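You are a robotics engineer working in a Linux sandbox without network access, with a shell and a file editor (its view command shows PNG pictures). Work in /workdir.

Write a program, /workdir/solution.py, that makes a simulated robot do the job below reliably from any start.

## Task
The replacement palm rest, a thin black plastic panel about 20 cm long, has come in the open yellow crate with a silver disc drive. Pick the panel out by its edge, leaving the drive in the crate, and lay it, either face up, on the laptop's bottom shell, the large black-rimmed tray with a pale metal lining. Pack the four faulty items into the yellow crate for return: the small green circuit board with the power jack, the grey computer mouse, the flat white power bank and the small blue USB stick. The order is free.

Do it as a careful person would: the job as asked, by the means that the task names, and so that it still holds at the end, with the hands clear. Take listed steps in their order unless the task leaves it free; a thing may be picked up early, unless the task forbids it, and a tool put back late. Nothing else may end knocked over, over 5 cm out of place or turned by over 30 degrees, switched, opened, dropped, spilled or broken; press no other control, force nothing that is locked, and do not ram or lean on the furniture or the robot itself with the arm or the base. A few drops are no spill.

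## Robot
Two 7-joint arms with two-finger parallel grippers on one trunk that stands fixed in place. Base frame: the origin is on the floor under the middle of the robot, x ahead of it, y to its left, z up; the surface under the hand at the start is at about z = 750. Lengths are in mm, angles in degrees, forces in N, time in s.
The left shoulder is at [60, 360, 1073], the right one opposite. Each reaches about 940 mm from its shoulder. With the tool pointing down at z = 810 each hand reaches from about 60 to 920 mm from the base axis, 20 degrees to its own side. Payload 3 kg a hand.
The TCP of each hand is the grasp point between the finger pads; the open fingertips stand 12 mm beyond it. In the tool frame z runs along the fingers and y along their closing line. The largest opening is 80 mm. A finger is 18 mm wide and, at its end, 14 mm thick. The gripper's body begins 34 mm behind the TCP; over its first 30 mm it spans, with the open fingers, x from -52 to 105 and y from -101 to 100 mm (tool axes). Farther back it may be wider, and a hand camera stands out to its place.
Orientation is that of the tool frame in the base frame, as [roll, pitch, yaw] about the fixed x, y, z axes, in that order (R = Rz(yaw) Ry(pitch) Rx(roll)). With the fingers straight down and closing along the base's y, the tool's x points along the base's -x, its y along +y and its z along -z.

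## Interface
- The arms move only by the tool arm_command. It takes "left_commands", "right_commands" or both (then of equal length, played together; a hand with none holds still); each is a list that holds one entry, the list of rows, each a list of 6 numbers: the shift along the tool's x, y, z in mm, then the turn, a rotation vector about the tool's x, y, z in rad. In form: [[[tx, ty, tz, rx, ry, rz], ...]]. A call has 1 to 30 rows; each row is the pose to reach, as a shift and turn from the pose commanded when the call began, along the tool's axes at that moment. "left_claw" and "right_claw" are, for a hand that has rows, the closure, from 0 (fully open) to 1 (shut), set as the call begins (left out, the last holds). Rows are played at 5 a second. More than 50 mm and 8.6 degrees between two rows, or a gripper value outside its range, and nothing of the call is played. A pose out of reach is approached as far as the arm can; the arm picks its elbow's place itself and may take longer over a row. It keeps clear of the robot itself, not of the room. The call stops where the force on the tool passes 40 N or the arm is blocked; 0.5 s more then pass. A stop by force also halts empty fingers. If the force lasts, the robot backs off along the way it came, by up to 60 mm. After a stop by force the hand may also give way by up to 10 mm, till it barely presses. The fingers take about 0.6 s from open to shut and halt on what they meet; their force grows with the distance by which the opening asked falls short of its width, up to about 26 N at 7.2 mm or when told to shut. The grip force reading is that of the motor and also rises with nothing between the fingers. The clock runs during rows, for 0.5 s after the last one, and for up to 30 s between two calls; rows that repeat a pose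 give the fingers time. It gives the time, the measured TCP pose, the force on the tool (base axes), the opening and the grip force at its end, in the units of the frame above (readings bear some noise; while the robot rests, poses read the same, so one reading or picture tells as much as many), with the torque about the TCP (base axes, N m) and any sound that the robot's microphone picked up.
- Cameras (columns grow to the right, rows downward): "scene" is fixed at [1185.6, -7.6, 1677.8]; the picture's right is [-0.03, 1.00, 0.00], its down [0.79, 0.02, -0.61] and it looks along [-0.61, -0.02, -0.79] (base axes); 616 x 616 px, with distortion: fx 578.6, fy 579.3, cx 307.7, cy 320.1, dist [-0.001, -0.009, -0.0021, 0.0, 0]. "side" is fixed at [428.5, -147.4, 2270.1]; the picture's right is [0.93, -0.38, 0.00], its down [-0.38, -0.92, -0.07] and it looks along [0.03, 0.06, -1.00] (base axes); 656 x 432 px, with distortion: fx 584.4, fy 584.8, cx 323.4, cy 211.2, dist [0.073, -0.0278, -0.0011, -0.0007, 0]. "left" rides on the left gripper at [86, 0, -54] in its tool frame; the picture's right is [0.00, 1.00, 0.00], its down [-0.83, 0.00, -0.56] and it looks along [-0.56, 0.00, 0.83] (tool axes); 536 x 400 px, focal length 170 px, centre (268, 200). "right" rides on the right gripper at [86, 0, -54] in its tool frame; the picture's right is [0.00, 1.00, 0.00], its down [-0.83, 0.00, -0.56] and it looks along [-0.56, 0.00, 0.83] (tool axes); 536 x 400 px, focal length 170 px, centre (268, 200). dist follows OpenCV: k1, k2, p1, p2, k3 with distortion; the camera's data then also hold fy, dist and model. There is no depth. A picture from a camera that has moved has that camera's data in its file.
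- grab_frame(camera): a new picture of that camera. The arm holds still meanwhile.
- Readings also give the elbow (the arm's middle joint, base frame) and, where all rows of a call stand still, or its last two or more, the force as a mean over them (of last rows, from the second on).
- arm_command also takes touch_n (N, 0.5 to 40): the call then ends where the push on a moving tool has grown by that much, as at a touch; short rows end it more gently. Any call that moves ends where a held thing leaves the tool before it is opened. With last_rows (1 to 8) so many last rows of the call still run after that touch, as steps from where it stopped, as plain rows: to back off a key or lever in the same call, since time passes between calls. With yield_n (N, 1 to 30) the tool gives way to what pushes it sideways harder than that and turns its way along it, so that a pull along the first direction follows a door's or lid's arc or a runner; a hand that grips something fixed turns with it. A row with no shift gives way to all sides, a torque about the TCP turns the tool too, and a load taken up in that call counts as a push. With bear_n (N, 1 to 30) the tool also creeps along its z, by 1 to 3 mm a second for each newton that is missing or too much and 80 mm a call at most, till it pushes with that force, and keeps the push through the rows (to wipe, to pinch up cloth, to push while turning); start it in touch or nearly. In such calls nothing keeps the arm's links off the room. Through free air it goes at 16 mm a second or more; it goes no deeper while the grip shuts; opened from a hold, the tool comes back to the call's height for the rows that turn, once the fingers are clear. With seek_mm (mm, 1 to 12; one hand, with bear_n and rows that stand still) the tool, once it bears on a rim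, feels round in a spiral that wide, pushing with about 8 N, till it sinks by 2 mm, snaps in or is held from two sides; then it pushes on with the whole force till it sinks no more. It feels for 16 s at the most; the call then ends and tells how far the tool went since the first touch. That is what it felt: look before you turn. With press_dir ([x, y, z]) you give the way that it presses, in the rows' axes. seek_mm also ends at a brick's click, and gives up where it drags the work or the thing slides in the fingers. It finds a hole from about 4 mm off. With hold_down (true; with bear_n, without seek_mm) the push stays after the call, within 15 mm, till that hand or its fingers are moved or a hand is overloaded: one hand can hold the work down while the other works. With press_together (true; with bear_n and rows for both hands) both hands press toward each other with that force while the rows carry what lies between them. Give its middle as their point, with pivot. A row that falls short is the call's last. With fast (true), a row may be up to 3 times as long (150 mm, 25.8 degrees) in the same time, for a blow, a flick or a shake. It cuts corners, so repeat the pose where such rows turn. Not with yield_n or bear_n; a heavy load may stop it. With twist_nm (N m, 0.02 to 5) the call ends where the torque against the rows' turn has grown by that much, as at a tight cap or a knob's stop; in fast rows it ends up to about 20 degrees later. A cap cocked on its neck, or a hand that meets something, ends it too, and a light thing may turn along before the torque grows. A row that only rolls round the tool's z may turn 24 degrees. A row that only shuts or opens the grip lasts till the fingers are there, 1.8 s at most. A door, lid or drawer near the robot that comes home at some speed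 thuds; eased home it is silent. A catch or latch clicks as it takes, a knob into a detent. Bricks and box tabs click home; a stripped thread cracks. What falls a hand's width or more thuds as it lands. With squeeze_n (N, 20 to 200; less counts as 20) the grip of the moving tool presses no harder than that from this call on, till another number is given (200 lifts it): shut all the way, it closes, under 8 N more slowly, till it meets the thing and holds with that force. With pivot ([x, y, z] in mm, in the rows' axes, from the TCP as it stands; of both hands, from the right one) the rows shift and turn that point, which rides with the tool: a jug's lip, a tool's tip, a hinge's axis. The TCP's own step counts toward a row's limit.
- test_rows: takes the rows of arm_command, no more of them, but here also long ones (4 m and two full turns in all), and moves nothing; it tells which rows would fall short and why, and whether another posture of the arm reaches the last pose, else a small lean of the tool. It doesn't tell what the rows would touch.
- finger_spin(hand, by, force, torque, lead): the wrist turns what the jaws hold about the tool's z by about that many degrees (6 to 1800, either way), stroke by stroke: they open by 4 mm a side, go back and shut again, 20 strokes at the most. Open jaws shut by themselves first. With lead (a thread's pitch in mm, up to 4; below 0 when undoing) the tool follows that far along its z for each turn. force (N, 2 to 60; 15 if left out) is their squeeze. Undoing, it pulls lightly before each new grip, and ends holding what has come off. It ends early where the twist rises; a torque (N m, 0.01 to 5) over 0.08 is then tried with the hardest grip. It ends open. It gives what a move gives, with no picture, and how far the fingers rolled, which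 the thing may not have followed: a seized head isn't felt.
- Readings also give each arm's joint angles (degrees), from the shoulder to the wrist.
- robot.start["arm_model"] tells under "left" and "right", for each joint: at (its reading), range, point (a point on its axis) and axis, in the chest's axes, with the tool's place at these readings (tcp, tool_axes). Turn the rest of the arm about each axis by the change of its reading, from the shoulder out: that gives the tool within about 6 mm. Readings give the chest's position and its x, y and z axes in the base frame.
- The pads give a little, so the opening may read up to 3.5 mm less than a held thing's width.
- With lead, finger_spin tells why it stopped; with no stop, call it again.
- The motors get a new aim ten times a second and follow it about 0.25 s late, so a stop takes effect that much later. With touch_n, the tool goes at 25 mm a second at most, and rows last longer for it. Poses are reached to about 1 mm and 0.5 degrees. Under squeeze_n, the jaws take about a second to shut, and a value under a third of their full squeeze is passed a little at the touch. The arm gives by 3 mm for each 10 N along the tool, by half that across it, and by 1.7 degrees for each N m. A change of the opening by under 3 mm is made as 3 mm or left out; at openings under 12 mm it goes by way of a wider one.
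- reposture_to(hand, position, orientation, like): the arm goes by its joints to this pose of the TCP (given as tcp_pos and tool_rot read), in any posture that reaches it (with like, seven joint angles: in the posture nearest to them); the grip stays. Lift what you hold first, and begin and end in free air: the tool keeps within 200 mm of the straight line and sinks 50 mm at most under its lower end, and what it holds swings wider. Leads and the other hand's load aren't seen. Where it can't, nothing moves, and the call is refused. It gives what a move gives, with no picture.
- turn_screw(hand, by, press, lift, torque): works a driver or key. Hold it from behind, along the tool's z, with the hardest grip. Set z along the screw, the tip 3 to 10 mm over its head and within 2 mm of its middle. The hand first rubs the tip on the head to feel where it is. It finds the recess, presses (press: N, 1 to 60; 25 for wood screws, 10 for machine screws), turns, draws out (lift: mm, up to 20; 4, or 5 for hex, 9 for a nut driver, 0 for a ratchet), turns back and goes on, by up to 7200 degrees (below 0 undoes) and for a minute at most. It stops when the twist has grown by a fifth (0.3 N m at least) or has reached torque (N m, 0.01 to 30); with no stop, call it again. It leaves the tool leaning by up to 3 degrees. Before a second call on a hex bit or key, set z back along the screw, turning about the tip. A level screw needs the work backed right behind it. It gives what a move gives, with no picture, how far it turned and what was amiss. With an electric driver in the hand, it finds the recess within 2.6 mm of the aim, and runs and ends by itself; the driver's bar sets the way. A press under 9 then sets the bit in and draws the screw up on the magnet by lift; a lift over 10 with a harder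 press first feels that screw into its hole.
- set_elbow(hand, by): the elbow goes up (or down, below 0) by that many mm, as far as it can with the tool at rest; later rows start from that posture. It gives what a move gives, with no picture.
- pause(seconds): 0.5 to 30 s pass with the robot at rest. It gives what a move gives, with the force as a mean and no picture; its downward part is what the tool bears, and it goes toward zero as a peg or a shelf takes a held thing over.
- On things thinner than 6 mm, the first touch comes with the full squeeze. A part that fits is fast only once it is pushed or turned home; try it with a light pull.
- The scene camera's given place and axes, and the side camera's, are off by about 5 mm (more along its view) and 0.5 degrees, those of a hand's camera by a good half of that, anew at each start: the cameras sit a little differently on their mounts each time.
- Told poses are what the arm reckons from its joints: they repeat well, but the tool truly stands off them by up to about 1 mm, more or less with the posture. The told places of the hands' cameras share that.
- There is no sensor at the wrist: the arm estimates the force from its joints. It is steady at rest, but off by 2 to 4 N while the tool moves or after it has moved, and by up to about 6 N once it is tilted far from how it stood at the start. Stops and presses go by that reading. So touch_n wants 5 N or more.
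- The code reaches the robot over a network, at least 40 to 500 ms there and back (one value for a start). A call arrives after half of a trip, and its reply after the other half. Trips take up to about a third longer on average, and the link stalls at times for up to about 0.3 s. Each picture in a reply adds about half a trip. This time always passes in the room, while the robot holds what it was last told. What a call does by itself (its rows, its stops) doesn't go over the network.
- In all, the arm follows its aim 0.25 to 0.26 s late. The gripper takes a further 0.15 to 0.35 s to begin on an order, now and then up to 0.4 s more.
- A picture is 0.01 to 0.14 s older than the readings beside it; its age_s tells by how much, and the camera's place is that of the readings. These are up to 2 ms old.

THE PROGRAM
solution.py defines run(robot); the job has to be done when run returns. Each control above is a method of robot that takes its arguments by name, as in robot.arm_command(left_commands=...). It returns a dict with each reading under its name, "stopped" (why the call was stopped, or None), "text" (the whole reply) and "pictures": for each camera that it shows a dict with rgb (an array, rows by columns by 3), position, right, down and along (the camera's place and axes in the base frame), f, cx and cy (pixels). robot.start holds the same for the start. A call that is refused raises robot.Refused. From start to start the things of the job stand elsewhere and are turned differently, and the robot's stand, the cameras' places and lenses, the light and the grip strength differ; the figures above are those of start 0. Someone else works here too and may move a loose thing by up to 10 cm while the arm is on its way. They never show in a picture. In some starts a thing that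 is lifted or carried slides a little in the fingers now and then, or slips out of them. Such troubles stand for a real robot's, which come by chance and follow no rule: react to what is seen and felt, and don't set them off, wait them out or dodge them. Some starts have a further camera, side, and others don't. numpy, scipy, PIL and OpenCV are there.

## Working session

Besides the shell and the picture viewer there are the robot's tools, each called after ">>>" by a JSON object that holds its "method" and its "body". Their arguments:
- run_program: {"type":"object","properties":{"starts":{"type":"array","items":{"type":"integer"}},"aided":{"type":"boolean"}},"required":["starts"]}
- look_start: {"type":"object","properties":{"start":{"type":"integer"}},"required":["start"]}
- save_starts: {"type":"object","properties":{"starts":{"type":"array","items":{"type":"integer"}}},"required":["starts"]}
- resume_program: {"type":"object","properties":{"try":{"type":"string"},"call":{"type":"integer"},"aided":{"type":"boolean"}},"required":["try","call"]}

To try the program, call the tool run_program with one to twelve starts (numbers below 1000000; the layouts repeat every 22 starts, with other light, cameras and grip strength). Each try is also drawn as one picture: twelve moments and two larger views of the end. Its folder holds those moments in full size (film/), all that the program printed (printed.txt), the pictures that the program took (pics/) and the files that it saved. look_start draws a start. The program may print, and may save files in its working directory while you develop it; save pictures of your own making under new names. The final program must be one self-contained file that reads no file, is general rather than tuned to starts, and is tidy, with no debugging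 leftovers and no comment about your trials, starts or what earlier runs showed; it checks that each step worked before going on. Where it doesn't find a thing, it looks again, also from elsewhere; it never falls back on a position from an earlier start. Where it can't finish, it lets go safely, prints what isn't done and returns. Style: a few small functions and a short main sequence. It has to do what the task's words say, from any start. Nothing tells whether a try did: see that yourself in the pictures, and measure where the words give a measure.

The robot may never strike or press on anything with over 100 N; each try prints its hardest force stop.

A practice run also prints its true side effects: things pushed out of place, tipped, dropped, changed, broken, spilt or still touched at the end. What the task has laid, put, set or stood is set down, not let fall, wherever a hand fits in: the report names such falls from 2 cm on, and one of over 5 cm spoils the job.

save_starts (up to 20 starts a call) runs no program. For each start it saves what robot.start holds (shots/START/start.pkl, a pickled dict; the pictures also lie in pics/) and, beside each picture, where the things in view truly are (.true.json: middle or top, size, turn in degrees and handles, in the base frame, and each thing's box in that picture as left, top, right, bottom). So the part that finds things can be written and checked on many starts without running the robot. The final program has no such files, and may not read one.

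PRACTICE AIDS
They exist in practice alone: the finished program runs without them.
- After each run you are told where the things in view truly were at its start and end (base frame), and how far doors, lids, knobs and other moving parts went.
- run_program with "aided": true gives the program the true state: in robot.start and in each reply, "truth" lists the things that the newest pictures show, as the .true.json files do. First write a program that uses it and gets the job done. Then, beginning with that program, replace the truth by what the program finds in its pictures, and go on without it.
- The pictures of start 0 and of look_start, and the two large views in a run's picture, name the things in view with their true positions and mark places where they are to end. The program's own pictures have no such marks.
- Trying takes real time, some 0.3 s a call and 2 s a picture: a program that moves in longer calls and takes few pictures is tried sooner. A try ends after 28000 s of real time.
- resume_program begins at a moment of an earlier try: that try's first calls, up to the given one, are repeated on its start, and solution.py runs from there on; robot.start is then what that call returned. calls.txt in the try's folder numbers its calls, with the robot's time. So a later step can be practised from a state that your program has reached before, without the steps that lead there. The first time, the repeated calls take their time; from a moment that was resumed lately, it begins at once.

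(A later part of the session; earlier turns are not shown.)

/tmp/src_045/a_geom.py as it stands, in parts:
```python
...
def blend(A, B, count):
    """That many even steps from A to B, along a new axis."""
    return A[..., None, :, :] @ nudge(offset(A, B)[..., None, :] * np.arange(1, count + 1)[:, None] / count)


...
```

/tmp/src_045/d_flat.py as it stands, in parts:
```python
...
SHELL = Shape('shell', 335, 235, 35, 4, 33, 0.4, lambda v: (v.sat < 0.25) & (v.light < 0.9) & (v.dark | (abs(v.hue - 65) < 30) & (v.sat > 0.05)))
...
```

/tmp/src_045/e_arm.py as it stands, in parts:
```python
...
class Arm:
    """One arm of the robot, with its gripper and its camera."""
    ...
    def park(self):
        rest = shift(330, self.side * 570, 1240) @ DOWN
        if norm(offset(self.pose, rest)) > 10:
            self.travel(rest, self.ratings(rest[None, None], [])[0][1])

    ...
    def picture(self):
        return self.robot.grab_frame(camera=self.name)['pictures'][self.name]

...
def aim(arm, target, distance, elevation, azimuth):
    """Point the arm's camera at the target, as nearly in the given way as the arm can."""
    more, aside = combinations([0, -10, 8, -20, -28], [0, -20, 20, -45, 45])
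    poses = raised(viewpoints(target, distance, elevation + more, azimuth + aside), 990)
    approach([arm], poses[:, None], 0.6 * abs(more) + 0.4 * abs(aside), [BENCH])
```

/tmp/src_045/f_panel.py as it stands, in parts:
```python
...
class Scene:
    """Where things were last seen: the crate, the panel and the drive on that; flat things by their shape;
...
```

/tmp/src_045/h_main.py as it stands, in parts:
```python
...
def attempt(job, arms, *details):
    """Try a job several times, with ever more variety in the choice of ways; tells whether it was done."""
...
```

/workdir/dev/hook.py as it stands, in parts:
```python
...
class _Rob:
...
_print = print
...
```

View /workdir/v/ends_c.png

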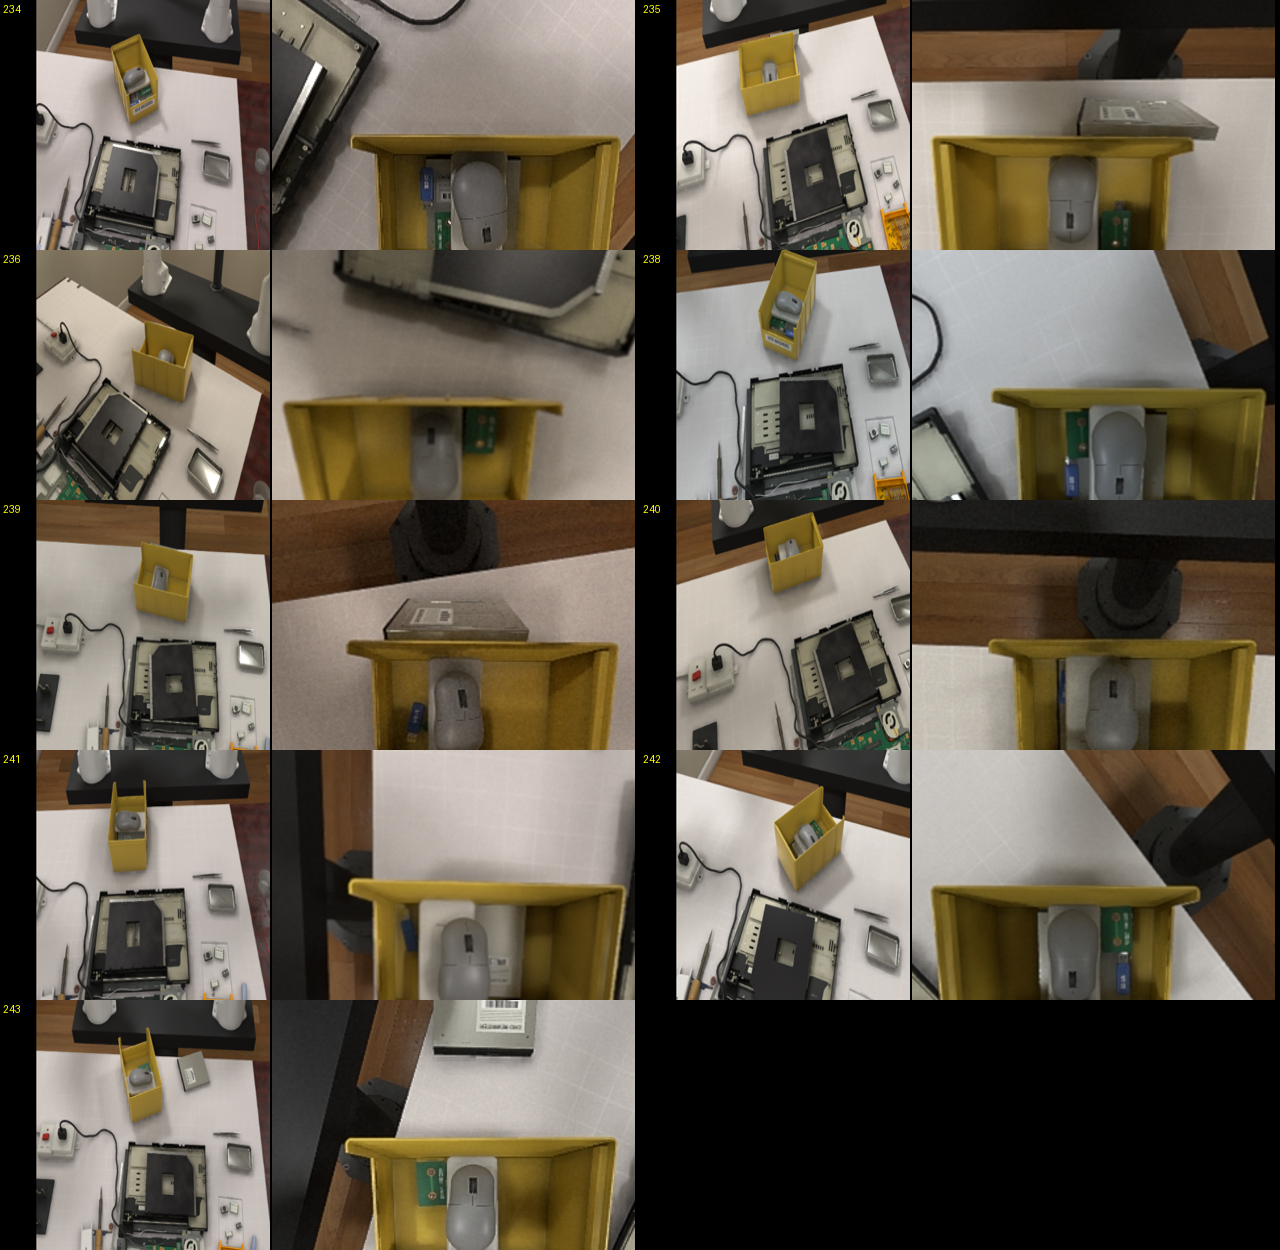

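```bash
cd /workdir; cat src/c_find.py; cat dev/hook.py; ls dev; ls runs/046_start237/pics | grep png | sed -n 1,45p | tr '\n' ' '
```

```text
# ---------------------------------------------------------------- finding the crate and the panel

# Crate axes: x across, y toward the back wall, origin under its middle on the bench.
CRATE_X, CRATE_Y, CRATE_RIM, CRATE_FRONT, CRATE_FLOOR = 75.0, 117.5, 125.0, 66.0, 4.0
CRATE_CORNERS = np.vstack([grid([-71.5, 71.5], [-115, 115], [0]).reshape(-1, 3),
                           grid([-73.5, 73.5], [-116.3, 116.3], [CRATE_RIM]).reshape(-1, 3)])
CRATE_INSIDE = 70.5
CRATE_SHADE = np.array([0.86, 0.84, 0.8])
CRATE_WALLS = [([CRATE_INSIDE, -CRATE_Y, 0], [CRATE_X, CRATE_Y, CRATE_RIM]), ([-CRATE_INSIDE, -CRATE_Y, 0], [-CRATE_X, CRATE_Y, CRATE_RIM]),
               ([-CRATE_X, 109, 0], [CRATE_X, CRATE_Y, CRATE_RIM]), ([-CRATE_X, -CRATE_Y, 0], [CRATE_X, -113, CRATE_FRONT + 8])]
# Panel axes: origin in the middle of the plain face; the other face has lips along -x and +y.
PANEL_X, PANEL_Y, PANEL_THICK, PANEL_LIP = 88.5, 101.3, 9.0, 13.0
PANEL_OUTLINE = np.array([[PANEL_X, -PANEL_Y], [PANEL_X, PANEL_Y], [-46, PANEL_Y], [-PANEL_X, 70], [-PANEL_X, -PANEL_Y]])
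PANEL_CORNERS = np.vstack([np.c_[PANEL_OUTLINE, [0] * 5], np.c_[PANEL_OUTLINE, [PANEL_THICK] + [PANEL_LIP] * 4]])
PANEL = [block([-PANEL_X, -PANEL_Y, 0], [PANEL_X, 70, PANEL_THICK]), block([-46, 70, 0], [PANEL_X, PANEL_Y, PANEL_THICK]),
         block([-67, 70, 0], [-46, 86, PANEL_THICK])]
PANEL_LIP_EDGES = np.array([[[85, 94.5, 12], [-45, 94.5, 12]], [[-77.5, 30, 12], [-77.5, -100, 12]]])
PANEL_WINDOW = np.array([[37, -35, 5], [37, 13, 5], [-27, 13, 5], [-27, -35, 5]])[[[0, 1], [1, 2], [2, 3], [3, 0]]]


def border(start, end, outward, count, width=0):
    """Points along an edge, each with the way out of the body and the width of a strip of other colour inside it."""
    return np.c_[np.linspace(start, end, count), np.tile([*unit(np.array(outward, float)), width], (count, 1))]


def crate_depth(crate, view):
    """For each pixel, the depth at which its ray first meets a wall of the crate."""
    start, rays = apply(inv(crate), view.eye), view.rays @ crate[:3, :3]
    depth = np.full(rays.shape[:2], 1e4)
    for axis, place, top in ((0, -CRATE_X, CRATE_RIM), (0, CRATE_X, CRATE_RIM), (1, CRATE_Y, CRATE_RIM), (1, -CRATE_Y, CRATE_FRONT)):
        far = (place - start[axis]) / (rays[..., axis] + 1e-9)
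        hit = start + far[..., None] * rays
        meets = (far > 0) & (abs(hit[..., 1 - axis]) < (CRATE_Y, CRATE_X)[axis]) & (abs(hit[..., 2] - top / 2) < top / 2)
        depth = np.where(meets, np.minimum(far, depth), depth)
    return depth


def border_scores(views, layers, borders, places, turns, reach):
    """For many poses, how well a body's colour lies just inside its borders and the background just outside."""
    axes = turns.as_matrix().transpose(0, 2, 1)
    inner, outer = (places[:, None] + (borders[:, :3] + borders[:, 3:6] * step) @ axes for step in (-reach - borders[:, 6:], reach))
    scores = 0
    for view, layer in zip(views, layers):
        body, _, gap, depth = view.sample(layer, inner).transpose(2, 0, 1)
        seen = (inner - view.eye) @ view.pose[:3, 2] < depth
        scores = scores + (seen * (body * view.sample(layer[..., 1], outer) - gap)).mean(1) / len(views)
    lowest = (places[:, 2:] + axes[..., 2] @ borders[:, :3].T).min(1)
    return scores - 0.01 * np.maximum(TABLE - 2 - lowest, 0)


def likely_poses(views, layers, borders, poses, spread, tribes=6, start=1.0):
    """Breed the best of many guessed poses, in several tribes; gives each tribe's best, the very best first."""
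    random, layers = np.random.default_rng(0), [np.float32(layer) for layer in layers]
    places, turns = poses[:, :3, 3], Rotation.from_matrix(poses[:, :3, :3])
    for scale in np.geomspace(start, 0.12, int(12 * start)):
        scores = border_scores(views, layers, borders, places, turns, 2 + 22 * scale).reshape(tribes, -1)
        best = np.argsort(-scores)[:, :int(5 + 20 * scale)] + np.arange(tribes)[:, None] * scores.shape[1]
        found = [pose(places[i], turns[i].as_matrix()) for i in best[np.argsort(-scores.max(1)), 0]]
        parents = best[:, np.arange(250) % best.shape[1]].ravel()
        steps = random.normal(size=(tribes, 250, 6)) * spread * scale
        steps[:, :best.shape[1]] = 0
        steps = steps.reshape(-1, 6)
        places, turns = places[parents] + steps[:, :3], Rotation.from_rotvec(steps[:, 3:], degrees=True) * turns[parents]
    return found


def silhouette(view, corners):
    """The edges that bound a convex body in a view, as pairs of corners."""
    hull = cv2.convexHull(view.project(corners).astype(np.float32), returnPoints=False)[:, 0]
    return np.c_[hull, np.roll(hull, -1)]


def edge_steps(view, image, ends, reach):
    """Along straight edges: points, their normals in the picture, and how far off and how strongly the image changes."""
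    share = (np.arange(14)[:, None] + 0.5) / 14
    points = (ends[:, :1] * (1 - share) + ends[:, 1:] * share).reshape(-1, 3)
    side = np.repeat(view.project(ends[:, 1]) - view.project(ends[:, 0]), 14, 0)
    normals = unit(side @ [[0, -1], [1, 0]] + 1e-9)
    steps = np.arange(-reach - 1, reach + 1.1, 0.25)
    probes = (view.project(points)[:, None] + steps[:, None] * normals[:, None]).astype(np.float32)
    values = cv2.remap(image, probes, None, cv2.INTER_LINEAR)
    change = norm(values[:, 8:, 1:] - values[:, :-8, 1:], axis=2)
    peak = np.maximum(change - 0.7 * change.max(1, keepdims=True), 0) + 1e-9
    strength = np.clip(change.max(1) / 0.2 - 0.3, 0, 1) * (values[..., 0].min(1) > 0.9)
    return points, normals, peak @ steps[4:-4] / peak.sum(1), strength * np.minimum(norm(side, axis=1) / 70, 1)


def fit_edges(views, images, depths, edges, T, free):
    """Move a body until its edges lie on those in the images; gives the pose and how much edge then fits per view."""
    moves = np.eye(6)[free]
    for reach in (4, 3, 2, 2, 1.5, 1.5):
        slopes, gaps, weights, nudged = [], [], [], [T @ nudge(move) @ inv(T) for move in moves]
        for view, image, depth in zip(views, images, depths):
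            points, normals, gap, strength = edge_steps(view, image, apply(T, edges(view, T)), reach)
            shifts = view.project(np.array([apply(N, points) for N in nudged])) - view.project(points)
            slopes.append((shifts * normals).sum(2).T)
            gaps.append(gap)
            weights.append(strength * ((points - view.eye) @ view.pose[:3, 2] < view.sample(depth, points)))
        slope, gap, weight = map(np.concatenate, (slopes, gaps, weights))
        weight = weight / (1 + (gap / reach) ** 2) ** 2
        T = T @ nudge(np.linalg.solve(slope.T * weight @ slope + 0.05 * np.eye(len(free)), slope.T * weight @ gap) @ moves)
    return T, weight.sum() / len(views)


def crate_edges(view, T):
    ends = CRATE_CORNERS[silhouette(view, apply(T, CRATE_CORNERS))]
    in_front = np.all(ends[..., 1] < 0, 1)
    ends[in_front & np.all(ends[..., 2] > 0, 1)] *= [0.8, 1, CRATE_FRONT / CRATE_RIM]
    return ends[~in_front | np.any(ends[..., 2] > 0, 1)]


def panel_edges(window, view, T):
    ends = np.vstack([PANEL_CORNERS[silhouette(view, apply(T, PANEL_CORNERS))], *window[:, None]])
    facing = unit(apply(inv(T), view.eye))[2] > 0.4
    return np.vstack([ends, PANEL_LIP_EDGES]) if facing else ends


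def fit_crate(views, guess):
    images = [np.dstack([view.clear, 1.5 * np.clip((view.rgb[..., 1] - view.rgb[..., 2]) / view.light.clip(0.1), 0, 0.6)]) for view in views]
    depths = [1e4 * cv2.erode(np.float32(~view.framed), np.ones((5, 5))) for view in views]
    return fit_edges(views, images, depths, crate_edges, guess, [0, 1, 5])


def find_crate(views):
    """The pose and support of the open box whose outline parts yellow from the background in all views."""
    borders = [border([-50, 116, 125], [50, 116, 125], Y + Z, 6), border([-50, 115, 0], [50, 115, 0], Y - Z, 4),
               border([-50, -115, 66], [50, -115, 66], Z - Y, 6)]
    for s in (-1, 1):
        borders += [border([73 * s, -95, 125], [73 * s, 95, 125], s * X + Z, 9), border([72 * s, -95, 0], [72 * s, 95, 0], s * X - Z, 5),
                    border([72 * s, 115, 25], [72 * s, 115, 100], s * X + Y, 3), border([72 * s, -115, 20], [72 * s, -115, 55], s * X - Y, 2)]
    layers = [np.dstack([view.yellow, ~(view.yellow | view.dark), 0.3 * ~(view.yellow | view.framed), 1e4 * view.clear]) * view.clear[..., None] for view in views]
    random = np.random.default_rng(0)
    poses = pose(random.uniform([200, -400, TABLE], [750, 400, TABLE], (9000, 3)), turn(Z, random.uniform(0, 360, 9000)))
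    guesses = likely_poses(views, layers, np.vstack(borders), poses, [14, 14, 0, 0, 0, 10])
    return max((fit_crate(views, guess @ spin(Z, half)) for guess in guesses[:3] for half in (0, 180)), key=lambda fit: fit[1])


def gap_to_crate(crate, panels):
    return abs(clearance(panels, PANEL, [block(low, high, crate) for low, high in CRATE_WALLS]))


def resting_poses(crate, count=60000):
    """Random poses of the panel: lying on the crate's rim, or standing on an edge and leaning on a wall."""
    random = np.random.default_rng(0)
    flat = random.random(count) < 0.05
    tilt, quarter = np.where(flat, 0, random.uniform(35, 90, count)), random.integers(4, size=count)
    yaw = np.where(flat, random.uniform(0, 360, count), 90 * random.integers(4, size=count) + random.normal(0, 12, count))
    turns = Rotation.from_euler('ZXZ', np.c_[yaw, tilt, 90 * quarter], degrees=True)
    turns = turns * Rotation.from_euler('x', 180 * random.integers(2, size=count), degrees=True)
    height = np.where(flat, CRATE_RIM + 2, np.where(quarter % 2, PANEL_X, PANEL_Y) * np.sin(np.radians(tilt)) + 4)
    places = np.c_[random.uniform(-140, 140, count), random.uniform(-160, 160, count), height]
    poses = crate @ pose(places, turns.as_matrix())
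    return poses[np.sort(np.argsort(gap_to_crate(crate, poses))[:count // 4])]


def fit_panel(views, layers, poses, window, merit):
    """From many guesses, the pose and support of the thin plate whose outline parts black from the background in all views."""
    borders = np.vstack([border([88, -82, 5], [88, 82, 5], X, 9), border([-70, -101, 5], [70, -101, 5], -Y, 8),
                         border([-40, 101, 5], [70, 101, 5], Y, 7, 7), border([-88, -82, 5], [-88, 60, 5], -X, 8, 10),
                         border([-75, 80, 5], [-58, 92, 5], Y - X, 2, 8), *(border(A, B, np.cross(Z, B - A), 6)[1:-1] for A, B in window)])
    images, depths = [np.dstack([view.clear, np.sqrt(view.rgb)]) for view in views], [np.float32(layer[..., 3]) for layer in layers]
    edges = functools.partial(panel_edges, window)
    guesses = likely_poses(views, layers, borders, poses, [8, 8, 6, 5, 5, 7])
    fits = [fit_edges(views, images, depths, edges, guess, range(6)) for guess in guesses]
    for _ in range(2):
        best = max(fits, key=merit)[0]
        twins = np.array([best @ pose(5 * Z) @ spin(Z, yaw) @ spin(X, flip) @ pose(-5 * Z) for yaw in (0, 90, 180, 270) for flip in (0, 180)])
        bred = likely_poses(views, layers, borders, twins, [6, 6, 6, 3, 3, 3], 8, 0.5)
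        fits += [fit_edges(views, images, depths, edges, guess, range(6)) for guess in [*twins, *bred, *best @ shift([-8, 8, 0, 0], [0, 0, -8, 8])]]
    return max(fits, key=merit)


def find_panel(views, crate):
    """The pose and support of the panel on, in or at the crate."""
    def merit(fit):
        lowest = apply(fit[0], PANEL_CORNERS)[:, 2].min() - TABLE
        return fit[1] - 0.7 * np.clip(min(abs(lowest - 2), abs(lowest - CRATE_RIM)) - 5, 0, 15) - np.clip(gap_to_crate(crate, fit[0][None])[0] - 8, 0, 15)

    layers = [np.dstack([0.4 * view.framed + 0.6 * view.dark, ~view.framed, 0.5 * ~(view.framed | view.grey), crate_depth(crate, view)])
              * view.clear[..., None] for view in views]
    panel, support = fit_panel(views, layers, resting_poses(crate), PANEL_WINDOW[:0], merit)
    middle = apply(panel, 4.5 * Z)
    if abs(panel[2, 2]) > 0.996 and abs(middle[2] - TABLE - CRATE_RIM - 4.5) < 7:
        level = Rotation.align_vectors([np.sign(panel[2, 2]) * Z], [panel[:3, 2]])[0].as_matrix() @ panel[:3, :3]
        panel = pose([*middle[:2], TABLE + CRATE_RIM + 4.5], level) @ pose(-4.5 * Z)
    return panel, support


def find_fallen_panel(views, crate, spot):
    """The pose and support of the panel that lies near a spot, flat or tilted on other things."""
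    random = np.random.default_rng(0)
    places = random.uniform([-60, -60, TABLE], [60, 60, TABLE + 90], (12000, 3)) + [*spot, 0]
    angles = np.c_[random.uniform(0, 360, 12000), random.normal(0, 18, (12000, 2)) + random.integers(2, size=(12000, 1)) * [0, 180]]
    layers = [np.dstack([view.black, ~view.black, 0.5 * ~view.black, crate_depth(crate, view)]) * view.clear[..., None] for view in views]
    return fit_panel(views, layers, pose(places, Rotation.from_euler('ZYX', angles, degrees=True).as_matrix()), PANEL_WINDOW, lambda fit: fit[1])


# ======== development hook
import time as _time, pickle as _pickle, traceback as _tb
np.set_printoptions(precision=1, suppress=True, linewidth=200)
_L = open('log.txt', 'w'); _T0 = _time.time(); _S = {'truth': {}, 'n': 0, 'time': 0, 'pic': 0}
def log(*a): print('%6.1f %4.0f #%d' % (_S['time'], _time.time() - _T0, _S['n']), *a, file=_L, flush=True)
def _p(T): return np.r_[T[:3, 3], Rotation.from_matrix(T[:3, :3]).as_euler('xyz', degrees=True)]
_N = {'USB stick': 'usb stick', 'circuit board': 'power jack board', 'power bank': 'power bank', 'mouse': 'computer mouse', 'shell': 'laptop bottom shell', 'drive': 'disc drive'}
def _tr(n):
    t = _S['truth'].get(n); return t and (t['centre'], t.get('yaw'), t.get('tilt'))
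def _inhand(o, h):
    T = pose(np.array(o[h + '_tcp_pos']), Rotation.from_euler('xyz', o[h + '_tool_rot'], degrees=True).as_matrix())
    if o[h + '_finger_force'] < 8 or o[h + '_gripper_width'] < 3: _S[h] = None; return
    c = [(norm(np.subtract(t['centre'], T[:3, 3])), t) for t in o.get('truth', []) if t['name'] in ('palm rest', 'usb stick', 'power jack board', 'power bank', 'computer mouse')]
    if not c: return
    t = min(c, key=lambda x: x[0])[1]; r = apply(inv(T), t['centre'])
    if _S.get(h) is None or norm(r - _S[h]) > 2.5: log('      INHAND', t['name'], r, 'tilt', t['tilt']); _S[h] = r
class _Rob:
    def __init__(s, r): s.r = r; s.start = r.start; s.Refused = r.Refused; s.see(r.start)
    def see(s, o):
        for t in o.get('truth', []) or []:
            old = _S['truth'].get(t['name'])
            if old and 'centre' in t and norm(np.subtract(old['centre'], t['centre'])) > 2.5 and (t['centre'][2] < 905 or 'drive' in t['name']): log('      truth moved', t['name'], old['centre'], '->', t['centre'], t.get('yaw'), t.get('tilt'))
            if old and 'drive' in t['name'] and abs(old.get('now', 0) - t.get('now', 0)) > 0.3: log('      TRAY', t['name'], t['now'])
            _S['truth'][t['name']] = t
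    def __getattr__(s, name):
        def f(**k):
            try: o = getattr(s.r, name)(**k)
            except s.r.Refused as e: log('    REFUSED', name, str(e)[:200]); raise
            _S['n'] += 1; _S['time'] = o.get('time', _S['time']); s.see(o)
            h = k.get('hand') or ('left' if 'left_commands' in k else 'right')
            if name in ('arm_command', 'reposture_to'):
                log('     ', name[:3], h[0], len(k.get(h + '_commands', [[]])[0]), np.array(o[h + '_tcp_pos']), np.array(o[h + '_tool_rot']).round(), 'w', o[h + '_gripper_width'], 'F', o[h + '_contact_force'], 'q', np.array(o[h + '_joint angles']).round().astype(int), 'like %s' % np.round(k['like']) if 'like' in k else '', o['stopped'] or '')
                _inhand(o, h)
            elif name == 'grab_frame': _S['pic'] += 1
            else: log('     ', name, k)
            return o
        return f
def _wrap(name, show):
    g = globals(); f = g[name]
    def w(*a, **k):
        r = f(*a, **k); log(name, show(a, r)); return r
    g[name] = w
_wrap('find_crate', lambda a, r: (_p(r[0]), round(r[1], 1), _tr('parts bin')))
_wrap('find_panel', lambda a, r: (_p(r[0] @ shift(z=6.5)), round(r[1], 1), _tr('palm rest')))
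_wrap('find_shape', lambda a, r: (a[1].name, _p(r[0])[[0, 1, 2, 5]], round(float(r[1]), 2), _tr(_N.get(a[1].name, 'palm rest')), 'pic', _S['pic']))
_wrap('find_flat_panel', lambda a, r: (_p(r[0])[[0, 1, 2, 5]], round(float(r[1]), 2), _tr('palm rest'), 'pic', _S['pic']))
_wrap('find_fallen_panel', lambda a, r: (_p(r[0] @ shift(z=6.5)), round(r[1], 1), _tr('palm rest'), 'pic', _S['pic']))
_wrap('see_packed', lambda a, r: (a[2].name, r))
_wrap('take_panel', lambda a, r: (r[1][:2, 3], r[1][:2, 2]))
_wrap('pick', lambda a, r: (r[0].name, a[2].width, offset(a[1].places[a[2]] @ DOWN, r[0].pose)))
_wrap('camera_mount', lambda a, r: r)
_wrap('best_ways', lambda a, r: (len(a[1]), len(r), r and (round(r[0][0], 1), round(float(a[2][r[0][1]]), 1), r[0][2].name)))
_fc = fit_crate
def fit_crate(v, g):
    r = _fc(v, g)
    if len(v) == 1: log('fit_crate', offset(g, r[0]), round(r[1], 1), _p(r[0])[[0, 1, 5]], _tr('parts bin'))
    return r
_print = print
def print(*a, **k):
    if 'file' not in k: log('PRINT', *a)
    _print(*a, **k)
_run = run
def run(robot):
    try: _run(_Rob(robot))
    except Exception: log(_tb.format_exc()); _print(_tb.format_exc()[-600:])
    _print('sim %.0f s, real %.0f s' % (_S['time'], _time.time() - _T0))
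d.py
ds.py
e1.py
e2.py
ends.py
env.py
expA.py
expB.py
fits.pkl
hook.py
lg
lib0.py
mont.py
mounts.pkl
n_shift.py
off.py
pn
rv.py
slides.py
slips.py
slips2.py
t1.py
t10.py
t11.py
t12.py
t13.py
t14.py
t15.py
t16.py
t17.py
t18.py
t19.py
t2.py
t20.py
t21.py
t22.py
t23.py
t24.py
t25.py
t26.py
t27.py
t28.py
t3.py
t30.py
t31.py
t32.py
t4.py
t40.py
t41.py
t42.py
t43.py
t44.py
t45.py
t46.py
t5.py
t6.py
t6.txt
t7.py
t8.py
t9.py
tab.py
vis.py
x_drive.py
x_hold.py
x_relay.py
000_left.png 000_right.png 000_scene.png 000_side.png 005_left.png 007_left.png 011_left.png 016_right.png 019_right.png 022_right.png 025_right.png 028_right.png 031_right.png 036_left.png 040_left.png 042_left.png 066_right.png 069_right.png 073_right.png 076_right.png 079_right.png 084_left.png 089_left.png 091_left.png 094_left.png 101_right.png 106_right.png 109_right.png 111_right.png 116_left.png 121_right.png 125_left.png 130_right.png 132_right.png 137_left.png 139_left.png 144_right.png 147_right.png 151_right.png 154_right.png 156_right.png 161_left.png 165_left.png 167_left.png 170_left.png 
```

```bash
cd /workdir; cat src/a_geom.py src/b_view.py
```

```text
"""Lay the palm rest on the laptop shell and pack the four faulty items into the crate.

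Lengths are in mm and angles in degrees, in the robot's base frame unless stated otherwise.
A pose is a 4 x 4 matrix; the geometry works on single poses and on arrays of them alike.
"""
import contextlib
import functools
import itertools
from dataclasses import dataclass, field, replace

import cv2
import numpy as np
from numpy.linalg import inv, norm
from scipy import ndimage
from scipy.spatial.transform import Rotation

X, Y, Z = np.eye(3)
TABLE = 750.0


class Setback(Exception):
    """A step did not work."""


class NoWay(Setback):
    """Neither arm can do a step as things stand."""


class Slip(Setback):
    """A thing has left the fingers."""


# ---------------------------------------------------------------- geometry

def unit(v):
    return v / norm(v, axis=-1, keepdims=True)


def grid(*axes):
    return np.stack(np.meshgrid(*axes, indexing='ij'), -1).astype(float)


def combinations(*axes):
    """All combinations of the given values, as one array for each of them."""
    return grid(*axes).reshape(-1, len(axes)).T


def turn(axis, angle):
    vectors = np.radians(angle)[..., None] * axis
    return Rotation.from_rotvec(vectors.reshape(-1, 3)).as_matrix().reshape(*vectors.shape, 3)


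def pose(position=(0, 0, 0), axes=np.eye(3)):
    T = np.zeros((*np.broadcast_shapes(np.shape(position)[:-1], np.shape(axes)[:-2]), 4, 4))
    T[..., :3, :3], T[..., :3, 3], T[..., 3, 3] = axes, position, 1
    return T


def shift(x=0, y=0, z=0):
    return pose(np.stack(np.broadcast_arrays(x, y, z), -1))


def spin(axis, angle):
    return pose(axes=turn(axis, angle))


def raised(T, height):
    """The pose moved straight up to that height, unless it is there already."""
    return shift(z=np.maximum(height - T[..., 2, 3], 0)) @ T


def apply(T, points):
    points = np.asarray(points, float)
    return points @ T[..., :3, :3].swapaxes(-1, -2) + (T[:3, 3] if T.ndim == 2 else T[..., None, :3, 3])


def nudge(step):
    """The pose of a shift and a rotation vector, six numbers in mm and degrees."""
    return pose(step[..., :3], turn(step[..., 3:], 1))


def offset(A, B):
    """The shift and rotation vector that lead from A to B, in A's axes."""
    D = inv(A) @ B
    turns = Rotation.from_matrix(D[..., :3, :3].reshape(-1, 3, 3)).as_rotvec(degrees=True)
    return np.concatenate([D[..., :3, 3], turns.reshape(D.shape[:-2] + (3,))], -1)


def blend(A, B, count):
    """That many even steps from A to B, along a new axis."""
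    return A[..., None, :, :] @ nudge(offset(A, B)[..., None, :] * np.arange(1, count + 1)[:, None] / count)


def path_through(keys, step, angle):
    """The poses on the way through the key poses, at most step mm and angle degrees apart."""
    legs = [keys[0][None]]
    for A, B in zip(keys, keys[1:]):
        legs.append(blend(A, B, int(max(norm(offset(A, B).reshape(2, 3), axis=1) / [step, angle])) + 1))
    return np.concatenate(legs)


def block(low, high, frame=np.eye(4)):
    """A solid between two corners in a frame: the pose of its middle, and its half sizes."""
    return frame @ pose(np.add(low, high) / 2), abs(np.subtract(high, low)) / 2


def clearance(poses, parts, solids):
    """For each pose of a body made of blocks along its axes, its least gap to the solids (by separating axes)."""
    middles, halves = np.array([T[:3, 3] for T, _ in parts]), np.array([half for _, half in parts])
    back, least = inv(poses), np.full(poses.shape[:-2], 50.0)
    for T, half in solids:
        beyond = abs(apply(inv(T), poses[..., :3, 3])) - half
        near = norm(beyond.clip(0), axis=-1) < norm(abs(middles) + halves, axis=1).max() + least
        local = back[near] @ T
        sides = local[:, :3, :3].swapaxes(1, 2)
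        crossed = np.cross(np.eye(3)[:, None], sides[:, None]).reshape(-1, 9, 3)
        axes = unit(np.concatenate([0 * sides + np.eye(3), sides, crossed], 1) + 1e-9)
        gaps = abs(axes @ (local[:, :3, 3:] - middles.T)) - abs(axes) @ halves.T - abs(axes @ local[:, :3, :3]) @ half[:, None]
        least[near] = np.minimum(least[near], gaps.max(1).min(1))
    return least

# ---------------------------------------------------------------- pictures

def edge_of(profile):
    """Where a row of brightness values falls most steeply, to a fraction of a pixel."""
    fall = -np.diff(ndimage.gaussian_filter1d(profile, 0.7))
    i = np.argmax(fall[1:-1]) + 1
    return i + 0.5 + 0.5 * (fall[i - 1] - fall[i + 1]) / min(fall[i - 1] - 2 * fall[i] + fall[i + 1], -1e-6)


def camera_mount(pictures):
    """How a hand's camera sits off its told place, from where it shows the open fingers' black pads."""
    grey = np.max([picture['rgb'] for picture in pictures], 0).mean(2)
    inner, top = [], []
    for half in (grey[:, 267::-1], grey[:, 268:]):
        column = 45 + int(edge_of(half[255:266, 45:85].mean(0)))
        top.append(228 + edge_of(half[228:266, column + 8:column + 18].mean(1)))
        inner.append(45.5 + edge_of(half[round(top[-1]) + 11:round(top[-1]) + 17, 45:85].mean(0)))
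    forward = 106 * (1 - 64.2 / np.mean(inner))
    mount = np.array([(inner[0] - inner[1]) * (106 - forward) / 340,
                      28.5 - (np.mean(top) - 199.5) * (97 - forward) / 170, forward, 0, 0, (top[0] - top[1]) / 3])
    return mount if np.all(abs(mount) < [10, 10, 18, 1, 1, 1.2]) else np.zeros(6)


class View:
    """A picture from a hand camera, with its place and its colours relative to the white bench mat, or to that in some shade."""

    def __init__(self, picture, mount, shade=1):
        self.focal, self.centre = picture['f'], np.array([picture['cx'], picture['cy']]) - 0.5
        axes = np.column_stack([picture[k] for k in ('right', 'down', 'along')])
        self.pose = pose(picture['position'], axes) @ nudge(mount)
        self.eye = self.pose[:3, 3]
        rgb = np.asarray(picture['rgb'], np.float32)
        self.clear = np.ones(rgb.shape[:2], np.float32)
        self.clear[314:] = self.clear[238:, 140:212] = self.clear[238:, 324:396] = 0
        self.clear[270:, 70:212] = self.clear[270:, 324:466] = 0
        flat = (grid(*map(np.arange, rgb.shape[:2]))[..., ::-1] - self.centre) / self.focal
        self.rays = np.dstack([flat, np.ones(rgb.shape[:2])]) @ self.pose[:3, :3].T
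        self.ground = self.eye + self.rays * (TABLE - self.eye[2]) / np.minimum(self.rays[..., 2:], -1e-3)
        on_bench = (abs(self.ground[..., 0] - 650) < 450) & (abs(self.ground[..., 1]) < 600) & (self.clear > 0)
        pale = rgb[on_bench & (rgb.min(2) > 0.7 * rgb.max(2))]
        low, high = np.percentile(pale.sum(1), [60, 92])
        self.rgb = rgb / np.float32(shade * pale[(pale.sum(1) >= low) & (pale.sum(1) <= high)].mean(0))
        self.hue, self.sat, self.light = cv2.split(cv2.cvtColor(cv2.GaussianBlur(self.rgb, None, 0.6), cv2.COLOR_RGB2HSV))
        self.yellow = (abs(self.hue - 45) < 9) & (self.sat > 0.4) & (self.light > 0.15)
        self.dark = (self.light < 0.42) & (self.sat * self.light < 0.08)
        self.black = (self.light < 0.7) & (self.sat * self.light < 0.08) & (ndimage.gaussian_filter(self.rgb @ [0, 1, -1], 1) < 0.015)
        self.grey = (self.light < 0.85) & (self.sat < 0.35) | self.dark
        rimmed = ndimage.binary_fill_holes(cv2.morphologyEx(self.dark.astype(np.uint8), cv2.MORPH_CLOSE, np.ones((13, 13))))
        self.framed = rimmed & (self.sat < 0.2) | self.dark

    def project(self, points):
        local = (points - self.eye) @ self.pose[:3, :3]
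        return self.centre + self.focal * local[..., :2] / np.maximum(local[..., 2:], 1e-3)

    def sample(self, image, points):
        pixels = np.clip(self.project(points), -9, 9999).astype(np.float32)
        rows = pixels.reshape(len(pixels), -1, 2)
        values = cv2.remap(np.asarray(image, np.float32), rows, None, cv2.INTER_LINEAR)
        return values.reshape(pixels.shape[:-1] + image.shape[2:])
```

```bash
cd /workdir; cat dev/x_relay.py; echo ------; cat dev/x_hold.py; echo ------; cat src/e_arm.py; echo -----; cat dev/lg; sed -n 1,40p dev/env.py
```

```text
def run(robot):
    robot = _Rob(robot)
    robot.start = dict(robot.start, pictures={h: robot.grab_frame(camera=h)['pictures'][h] for h in ('left', 'right')})
    arms, scene = [Arm(robot, 'left'), Arm(robot, 'right')], Scene()
    arms[0].other, arms[1].other = arms[::-1]
    arm = min(arms, key=lambda a: a.width); P = arm.pose
    arm.follow([shift(-35, 75 * arm.side, 0) @ pose(P[:3, 3]) @ spin(Z, 30) @ pose(-P[:3, 3]) @ P])
    arm.grip(80); arm.follow([arm.pose @ shift(z=-60), raised(arm.pose @ shift(z=-60), 1100)]); arm.park()
    robot.start = dict(robot.start, pictures={h: robot.grab_frame(camera=h)['pictures'][h] for h in ('left', 'right')})
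    attempt(survey, arms, scene); scene.panel_taken = True
    _print(_tr('palm rest'))
    print(attempt(move_panel, arms, scene))
    for arm in arms: arm.park()
------

def run(robot):
    arm = Arm(robot, 'left'); arm.claw = 42
    def show(tag):
        o = arm.state; T = arm.pose
        t = [t for t in o.get('truth', []) if t['name'] == 'computer mouse']
        print(tag, round(o['time'], 1), T[:3, 3].round(), 'w', arm.width, 'f', o['left_finger_force'], t and (apply(inv(T), t[0]['centre']).round(1), t[0].get('yaw'), t[0].get('tilt')), (o['stopped'] or '')[:60])
    show('start')
    base = arm.pose
    for n in range(40):
        z = min(8 * (n + 1), 40); y = 25 * np.sin(n / 2) * (n > 4)
        arm.command(np.array([shift(0, y, z) @ base]))
        show(n)
        if arm.state['stopped']: break
------

# ---------------------------------------------------------------- the arms

DOWN = spin(Y, 180)  # fingers down, closing along y, the camera toward -x
BENCH = block([-400, -1500, 600], [1500, 1500, TABLE])
LINK = [block([-55] * 3, [55] * 3)]
CLEAR, HOVER, HIGH, WRIST_REACH = 920, 980, 1120, 685


def hand(opening):
    """The gripper, its camera and the wrist as blocks in the tool's frame."""
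    parts = [block([-22, -102, -60], [22, 102, -34]), block([-31, -102, -100], [31, 102, -50]), block([-45, -45, -290], [45, 45, -105]),
             block([-52, -20, -87], [0, 20, -45]), block([75, -20, -100], [110, 20, -50]),
             block([0, -15, -105], [52, 15, -83]), block([52, -15, -105], [75, 15, -75])]
    for side in (-1, 1):
        parts += [block([-9, side * opening / 2, -8], [9, side * (opening / 2 + 15), 12]),
                  block([-10, side * (opening / 2 + 4), -34], [10, side * (opening / 2 + 27), -8])]
    return parts


class Chain:
    """The kinematics of one arm."""

    def __init__(self, start, name):
        model, chest = start['arm_model'][name], pose(start['chest position'], np.transpose(start['chest axes']))
        self.zero, (self.low, self.high) = np.array(model['at']), np.transpose(model['range'])
        self.points, self.axes = apply(chest, model['point']), unit(model['axis'] @ chest[:3, :3].T)
        self.tool = chest @ pose(model['tcp'], np.transpose(model['tool_axes']))
        self.side = side = np.sign(self.points[0, 1])
        self.robot = [block([-220, -30, 700], [-160, 40, 2000]), block([-20, -side * 290, 700], [130, -side * 430, 1000]),
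                      block([-40, -side * 250, 1000], [160, -side * 470, 1450]), block([160, -side * 450, 1220], [450, -side * 700, 1600])]
        self.pedestal = block([-20, side * 280, 700], [140, side * 440, 1150])

    def forward(self, joints):
        """The tool's pose, and a point on each joint's axis and that axis."""
        links = pose(self.points) @ spin(self.axes, joints - self.zero) @ pose(-self.points)
        for j in range(1, 7):
            links[..., j, :, :] = links[..., j - 1, :, :] @ links[..., j, :, :]
        points, axes = ((links[..., :3, :3] @ vectors[..., None])[..., 0] for vectors in (self.points, self.axes))
        return links[..., 6, :, :] @ self.tool, points + links[..., :3, 3], axes

    def lift(self, joints, rise):
        """The shift that takes the hand up by that much, and as far toward the shoulder as the arm's reach then demands."""
        points, rise = self.forward(joints)[1], np.maximum(rise, 0)
        arm = points[4] - points[1]
        beyond = (norm(arm[:2]) - np.sqrt(WRIST_REACH ** 2 - (arm[2] + rise) ** 2)).clip(0)
        return pose(np.multiply.outer(rise, Z) - np.multiply.outer(beyond, unit(arm * [1, 1, 0])))

    def step(self, joints, target, pull=0):
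        """The least change of the joints toward a pose, with a pull away from their limits where the pose leaves it free."""
        tool, points, axes = self.forward(joints)
        turns = np.cross(tool[..., :3, :3], target[..., :3, :3], axis=-2).sum(-1) / 2
        error = np.degrees(np.concatenate([(target - tool)[..., :3, 3] / 300, turns], -1))[..., None]
        slopes = np.concatenate([np.cross(axes, tool[..., None, :3, 3] - points) / 300, axes], -1)
        jacobian = slopes.swapaxes(-1, -2)
        drift = -pull * ((2 * joints - self.high - self.low) / (self.high - self.low))[..., None] ** 3
        change = drift + slopes @ np.linalg.solve(jacobian @ slopes + 1e-3 * np.eye(6), error - jacobian @ drift)
        return np.clip(joints + change[..., 0].clip(-30, 30), self.low, self.high)

    def postures(self, targets):
        """For each pose, several attempts at joint angles that reach it."""
        joints = self.zero + np.random.default_rng(0).uniform(-1, 1, (12, 7)) * [50, 30, 50, 15, 130, 60, 150]
        joints = joints.clip(self.low, self.high)
        for target in np.moveaxis(blend(self.forward(joints)[0], targets[:, None], 14), 2, 0):
            joints = self.step(joints + 0 * target[..., 0, :1], target, 8)
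        return self.step(self.step(joints, targets[:, None]), targets[:, None])

    def strain(self, joints, paths, solids):
        """How awkward it is to follow each path from its joint angles, infinite if it can't be done; and the last angles."""
        track = []
        for target in paths.swapaxes(0, 1):
            joints = self.step(self.step(joints, target), target)
            track.append(joints)
        track = np.stack(track, 1)
        tools, points, axes = self.forward(track)
        margin = np.minimum(track - self.low - [0, 0, 0, 15, 0, 42, 0], self.high - track).min((1, 2))
        able = (margin > 8) & (abs(tools - paths)[..., :3, :].max((1, 2, 3)) < 1)
        elbow, wrist, bulge = points[able, ::2, 3], points[able, ::2, 4], -70 * self.side * axes[able, ::2, 5]
        forearm = 0.75 * wrist + 0.25 * elbow
        links = pose(np.stack([wrist, wrist + bulge, forearm, forearm + bulge, 0.5 * (wrist + elbow), elbow], -2))
        room = np.full(len(paths), -1.0)
        room[able] = np.minimum.reduce([clearance(links, LINK, solids + self.robot).min((1, 2)),
                                        clearance(links[:, :, 0], LINK, [self.pedestal]).min(1),
                                        clearance(tools[able, ::2], hand(80), self.robot + [self.pedestal]).min(1)])
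        travel = abs(np.diff(track, axis=1)).max(2)
        cost = 0.5 * (28 - margin).clip(0) + 0.3 * (50 - room) + 0.02 * travel.sum(1) + (travel - 14).clip(0).sum(1)
        cost += 0.03 * (1250 - points[:, :, 3, 2].min(1)).clip(0) + 0.2 * (abs(track[..., 2]).max(1) - 60).clip(0)
        return np.where(room > 10, cost, np.inf), joints


class Arm:
    """One arm of the robot, with its gripper and its camera."""

    def __init__(self, robot, name):
        self.robot, self.name, self.state = robot, name, robot.start
        self.chain, self.mount = Chain(robot.start, name), np.zeros(6)
        self.side, self.other, self.way_back, self.claw, self.doubt = self.chain.side, None, None, 80, 0

    def reading(self, key):
        return np.array(self.state[f'{self.name}_{key}'])

    @property
    def pose(self):
        return pose(self.reading('tcp_pos'), Rotation.from_euler('xyz', self.reading('tool_rot'), degrees=True).as_matrix())

    @property
    def width(self):
        return float(self.reading('gripper_width'))

    def command(self, poses, claw=None, **options):
        if claw is not None:
            self.claw, options[f'{self.name}_claw'] = claw, 1 - claw / 80
        rows = offset(self.pose, poses) * np.repeat([1, np.radians(1)], 3)
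        self.state = self.robot.arm_command(**{f'{self.name}_commands': [rows.tolist()]}, **options)

    def follow(self, keys, step=35, angle=7, **options):
        """Move through the poses; it is a setback to be stopped or to fall short."""
        path = path_through([self.pose, *keys], step, angle)[1:]
        for poses in np.array_split(path, 1 + len(path) // 25):
            self.command(poses, **options)
            if self.state['stopped']:
                kind = Slip if 'left the tool' in self.state['stopped'] else Setback
                raise kind(f"the {self.name} arm was stopped: {self.state['stopped']}")
            if np.any(abs(offset(self.pose, poses[-1])) > [8, 8, 8, 4, 4, 4]):
                raise Setback(f'the {self.name} arm fell short')

    def nearest(self, path):
        return norm(offset(path, self.pose), axis=1).argmin()

    def feel(self, keys):
        """Move gently through the poses; tells whether the hand touched something, twice in one place."""
        path, stops = path_through([self.pose, *keys], 8, 3), []
        while len(stops) < 2 or len(stops) < 6 and norm(offset(*stops[-2:])) > 2.5:
            try:
                self.follow(path[min(self.nearest(path) + 1, len(path) - 1):], 12, 5, touch_n=6)
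                return False
            except Setback:
                if 'as was asked' not in (self.state['stopped'] or ''):
                    raise
                stops.append(self.pose)
        return True

    def grip(self, opening):
        """Open or shut the fingers to that width; gives the width that they come to."""
        self.command(np.array([self.pose] * 6), claw=opening)
        return self.width

    def lifted(self, height):
        return self.chain.lift(self.reading('joint angles'), height - self.pose[2, 3]) @ self.pose

    def ratings(self, paths, solids):
        """For each path: the cost of the arm's best way to it and along it, and the posture to take, if it needs a new one."""
        count, joints = len(paths), self.reading('joint angles')
        top = self.lifted(paths[:, 0, 2, 3])
        ways = np.concatenate([blend(self.pose, top, 8), blend(top, paths[:, 0], 24)], 1)
        detour, arrivals = self.chain.strain(np.tile(joints, (count, 1)), ways, [])
        postures = np.concatenate([arrivals[:, None], self.chain.postures(paths[:, 0])], 1)
        cost = np.c_[0.3 * detour, 8 + 0.03 * abs(postures[:, 1:] - joints).max(2)]
        able = np.isfinite(cost) & (abs(self.chain.forward(postures)[0] - paths[:, :1]).max((2, 3)) < 1)
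        cost[~able] = np.inf
        cost[able] += self.chain.strain(postures[able], paths[np.nonzero(able)[0]], solids)[0]
        return [(row.min(), options[row.argmin()] if row.argmin() else None) for row, options in zip(cost, postures)]

    def travel(self, target, posture):
        """Go high over the bench to a pose: straight, or by way of a new posture."""
        high = target if posture is None else self.chain.lift(posture, max(70, HIGH - target[2, 3])) @ target
        if high[2, 3] > self.pose[2, 3] + 3:
            self.follow([self.lifted(high[2, 3])])
        if posture is not None:
            angles = Rotation.from_matrix(high[:3, :3]).as_euler('xyz', degrees=True)
            try:
                self.state = self.robot.reposture_to(hand=self.name, position=high[:3, 3].tolist(), orientation=angles.tolist(), like=posture.tolist())
            except self.robot.Refused as refusal:
                raise Setback(f'the {self.name} arm has no way: {refusal}')
        self.follow([target])

    def park(self):
        rest = shift(330, self.side * 570, 1240) @ DOWN
        if norm(offset(self.pose, rest)) > 10:
            self.travel(rest, self.ratings(rest[None, None], [])[0][1])

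    def let_go(self):
        """Set down whatever the hand holds, back along its way or else straight below, and draw the hand clear."""
        holding = self.claw < 80 and self.grip(self.claw) > self.claw + 4
        if holding:
            back = [shift(z=TABLE + 15 - self.pose[2, 3]) @ self.pose] if self.way_back is None else self.way_back[self.nearest(self.way_back):]
            with contextlib.suppress(Setback):
                self.follow([self.pose, *back[:-1]], 25)
                self.feel(back[-1:])
            self.grip(min(self.width + 16, 80))
        if holding or self.pose[2, 3] < CLEAR:
            self.follow([self.pose @ shift(z=-15), raised(self.pose @ shift(z=-15), CLEAR)], 20)
        if self.claw < 80:
            self.grip(80)

    def picture(self):
        return self.robot.grab_frame(camera=self.name)['pictures'][self.name]

    def view(self, shade=1):
        return View(self.picture(), self.mount, shade)


def evened(paths):
    """Paths of different lengths as one array, each held at its end."""
    length = max(map(len, paths))
    return np.array([path[np.arange(length).clip(0, len(path) - 1)] for path in paths])


def best_ways(arms, paths, costs, solids, sequel=None):
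    """The paths that one of the arms can follow, as (cost, number of the path, arm), the best first;
    sequel gives the cost of what that arm then has to do."""
    ways, order = [], [n for n in np.argsort(costs) if np.isfinite(costs[n])]
    while order and not (ways and ways[0][0] < costs[order[0]] + 8):
        batch, order = order[:24], order[24:]
        for arm in arms:
            ratings = arm.ratings(evened([paths[n] for n in batch]), solids)
            ways += [(costs[n] + cost + (sequel(arm, n) if sequel else 0), n, arm) for n, (cost, _) in zip(batch, ratings) if np.isfinite(cost)]
        ways = sorted((way for way in ways if np.isfinite(way[0])), key=lambda way: way[0])
    return ways


def approach(arms, paths, costs, solids, sequel=None):
    """Bring an arm to the beginning of the best path that it can follow; gives the arm and the number of the path."""
    costs = costs + arms[0].doubt * np.random.default_rng(arms[0].doubt).random(len(costs))
    for _, n, arm in best_ways(arms, paths, costs, solids, sequel)[:6]:
        arm.other.park()
        try:
            arm.travel(paths[n][0], arm.ratings(paths[n][None], solids)[0][1])
            if np.isfinite(arm.chain.strain(arm.reading('joint angles')[None], paths[n][None], solids)[0][0]):
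                return arm, n
        except Setback:
            if arm.state['stopped']:
                raise
    raise NoWay('no arm can get there')


def viewpoints(target, distance, elevation, azimuth):
    """Tool poses whose camera looks at the target from that distance, that far down and in that direction."""
    aim = pose(target) @ spin(Z, azimuth) @ spin(Y, np.asarray(elevation) - 56.0) @ DOWN
    return aim @ pose(-distance * np.array([-0.56, 0, 0.83]) - [86, 0, -54])


def aim(arm, target, distance, elevation, azimuth):
    """Point the arm's camera at the target, as nearly in the given way as the arm can."""
    more, aside = combinations([0, -10, 8, -20, -28], [0, -20, 20, -45, 45])
    poses = raised(viewpoints(target, distance, elevation + more, azimuth + aside), 990)
    approach([arm], poses[:, None], 0.6 * abs(more) + 0.4 * abs(aside), [BENCH])
-----
#!/bin/bash
# lg RUN [grep -v pattern]
sed 's/stopped in row/row/; s/: the force on the tool changed.*/ TOUCH/; s/np.float64//g; s/array//g; s/\.0\([],]\)/\1/g; s/  */ /g' /workdir/runs/$1/log.txt | grep -v -e 'best_ways (144' -e 'best_ways (25,' -e 'best_ways (1,' -e grab_frame -e 'drive tray' | cut -c1-190
import sys,time,pickle,glob
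from ds import data,T,sheet,boxsegs
import os
for f in sorted(glob.glob('/workdir/src/*.py')): exec(compile(open(f).read(),f,'exec'))
np.set_printoptions(precision=2,suppress=True,linewidth=200)
HANDS=("left","right"); inverse=inv
def views(D):
    m={h:camera_mount([v for v in D['views'] if v['hand']==h][:4]) for h in HANDS}
    V=[]
    for v in D['views']:
        w=View(v,m[v['hand']]); w.tag=v['tag']; w.hand=v['hand']; w.raw=v['rgb']; V.append(w)
    return V
def draw(v,items,c,r=100,s=3):
    u=v.project(np.asarray(c,float)).round(); M=np.array([[s,0,-(u[0]-r)*s],[0,s,-(u[1]-r)*s]],float)
    im=cv2.warpAffine(np.clip(v.rgb*210,0,255).astype(np.uint8),M,(2*r*s,2*r*s),flags=cv2.INTER_CUBIC)
    for pts,col in items:
        p=(v.project(pts)-u+r)*s; h=cv2.convexHull(p.astype(np.float32))
        cv2.polylines(im,[(h*16).astype(np.int32)],True,col,1,cv2.LINE_AA,4)
    return im
def shellT(t): return pose([*t['laptop bottom shell']['centre'][:2],785],turn(Z,90))
```

```bash
cd /workdir; cat > dev/x_stand.py <<'EOF'

def run(robot):
    robot = _Rob(robot)
    arms, scene = [Arm(robot, 'left'), Arm(robot, 'right')], Scene()
    arms[0].other, arms[1].other = arms[::-1]
    for arm in arms: arm.park()
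    robot.start = dict(robot.start, pictures={h: robot.grab_frame(camera=h)['pictures'][h] for h in ('left', 'right')})
    attempt(survey, arms, scene)
    out = {'crate': scene.crate, 'shell': scene.places.get(SHELL), 'sets': []}
    between = blend(scene.crate, scene.places[SHELL], 2)[0][:3, 3]
    for arm in arms:
        for dy in (0, 130 * arm.side):
            spot = between + [0, dy, 0]
            pics = []
            for elevation, azimuth in ((80, 0), (62, -55), (62, 55)):
                try:
                    aim(arm, spot, 300, elevation, azimuth); pics.append(arm.picture())
                except Setback as e: _print(e)
            out['sets'].append((spot, arm.mount, pics))
    out['truth'] = _S['truth'].get('palm rest')
    _pickle.dump(out, open('stand.pkl', 'wb'))
    _print(out['truth'])
EOF
./mk src/*.py dev/hook.py dev/x_stand.py
```

```text
(no output)
```

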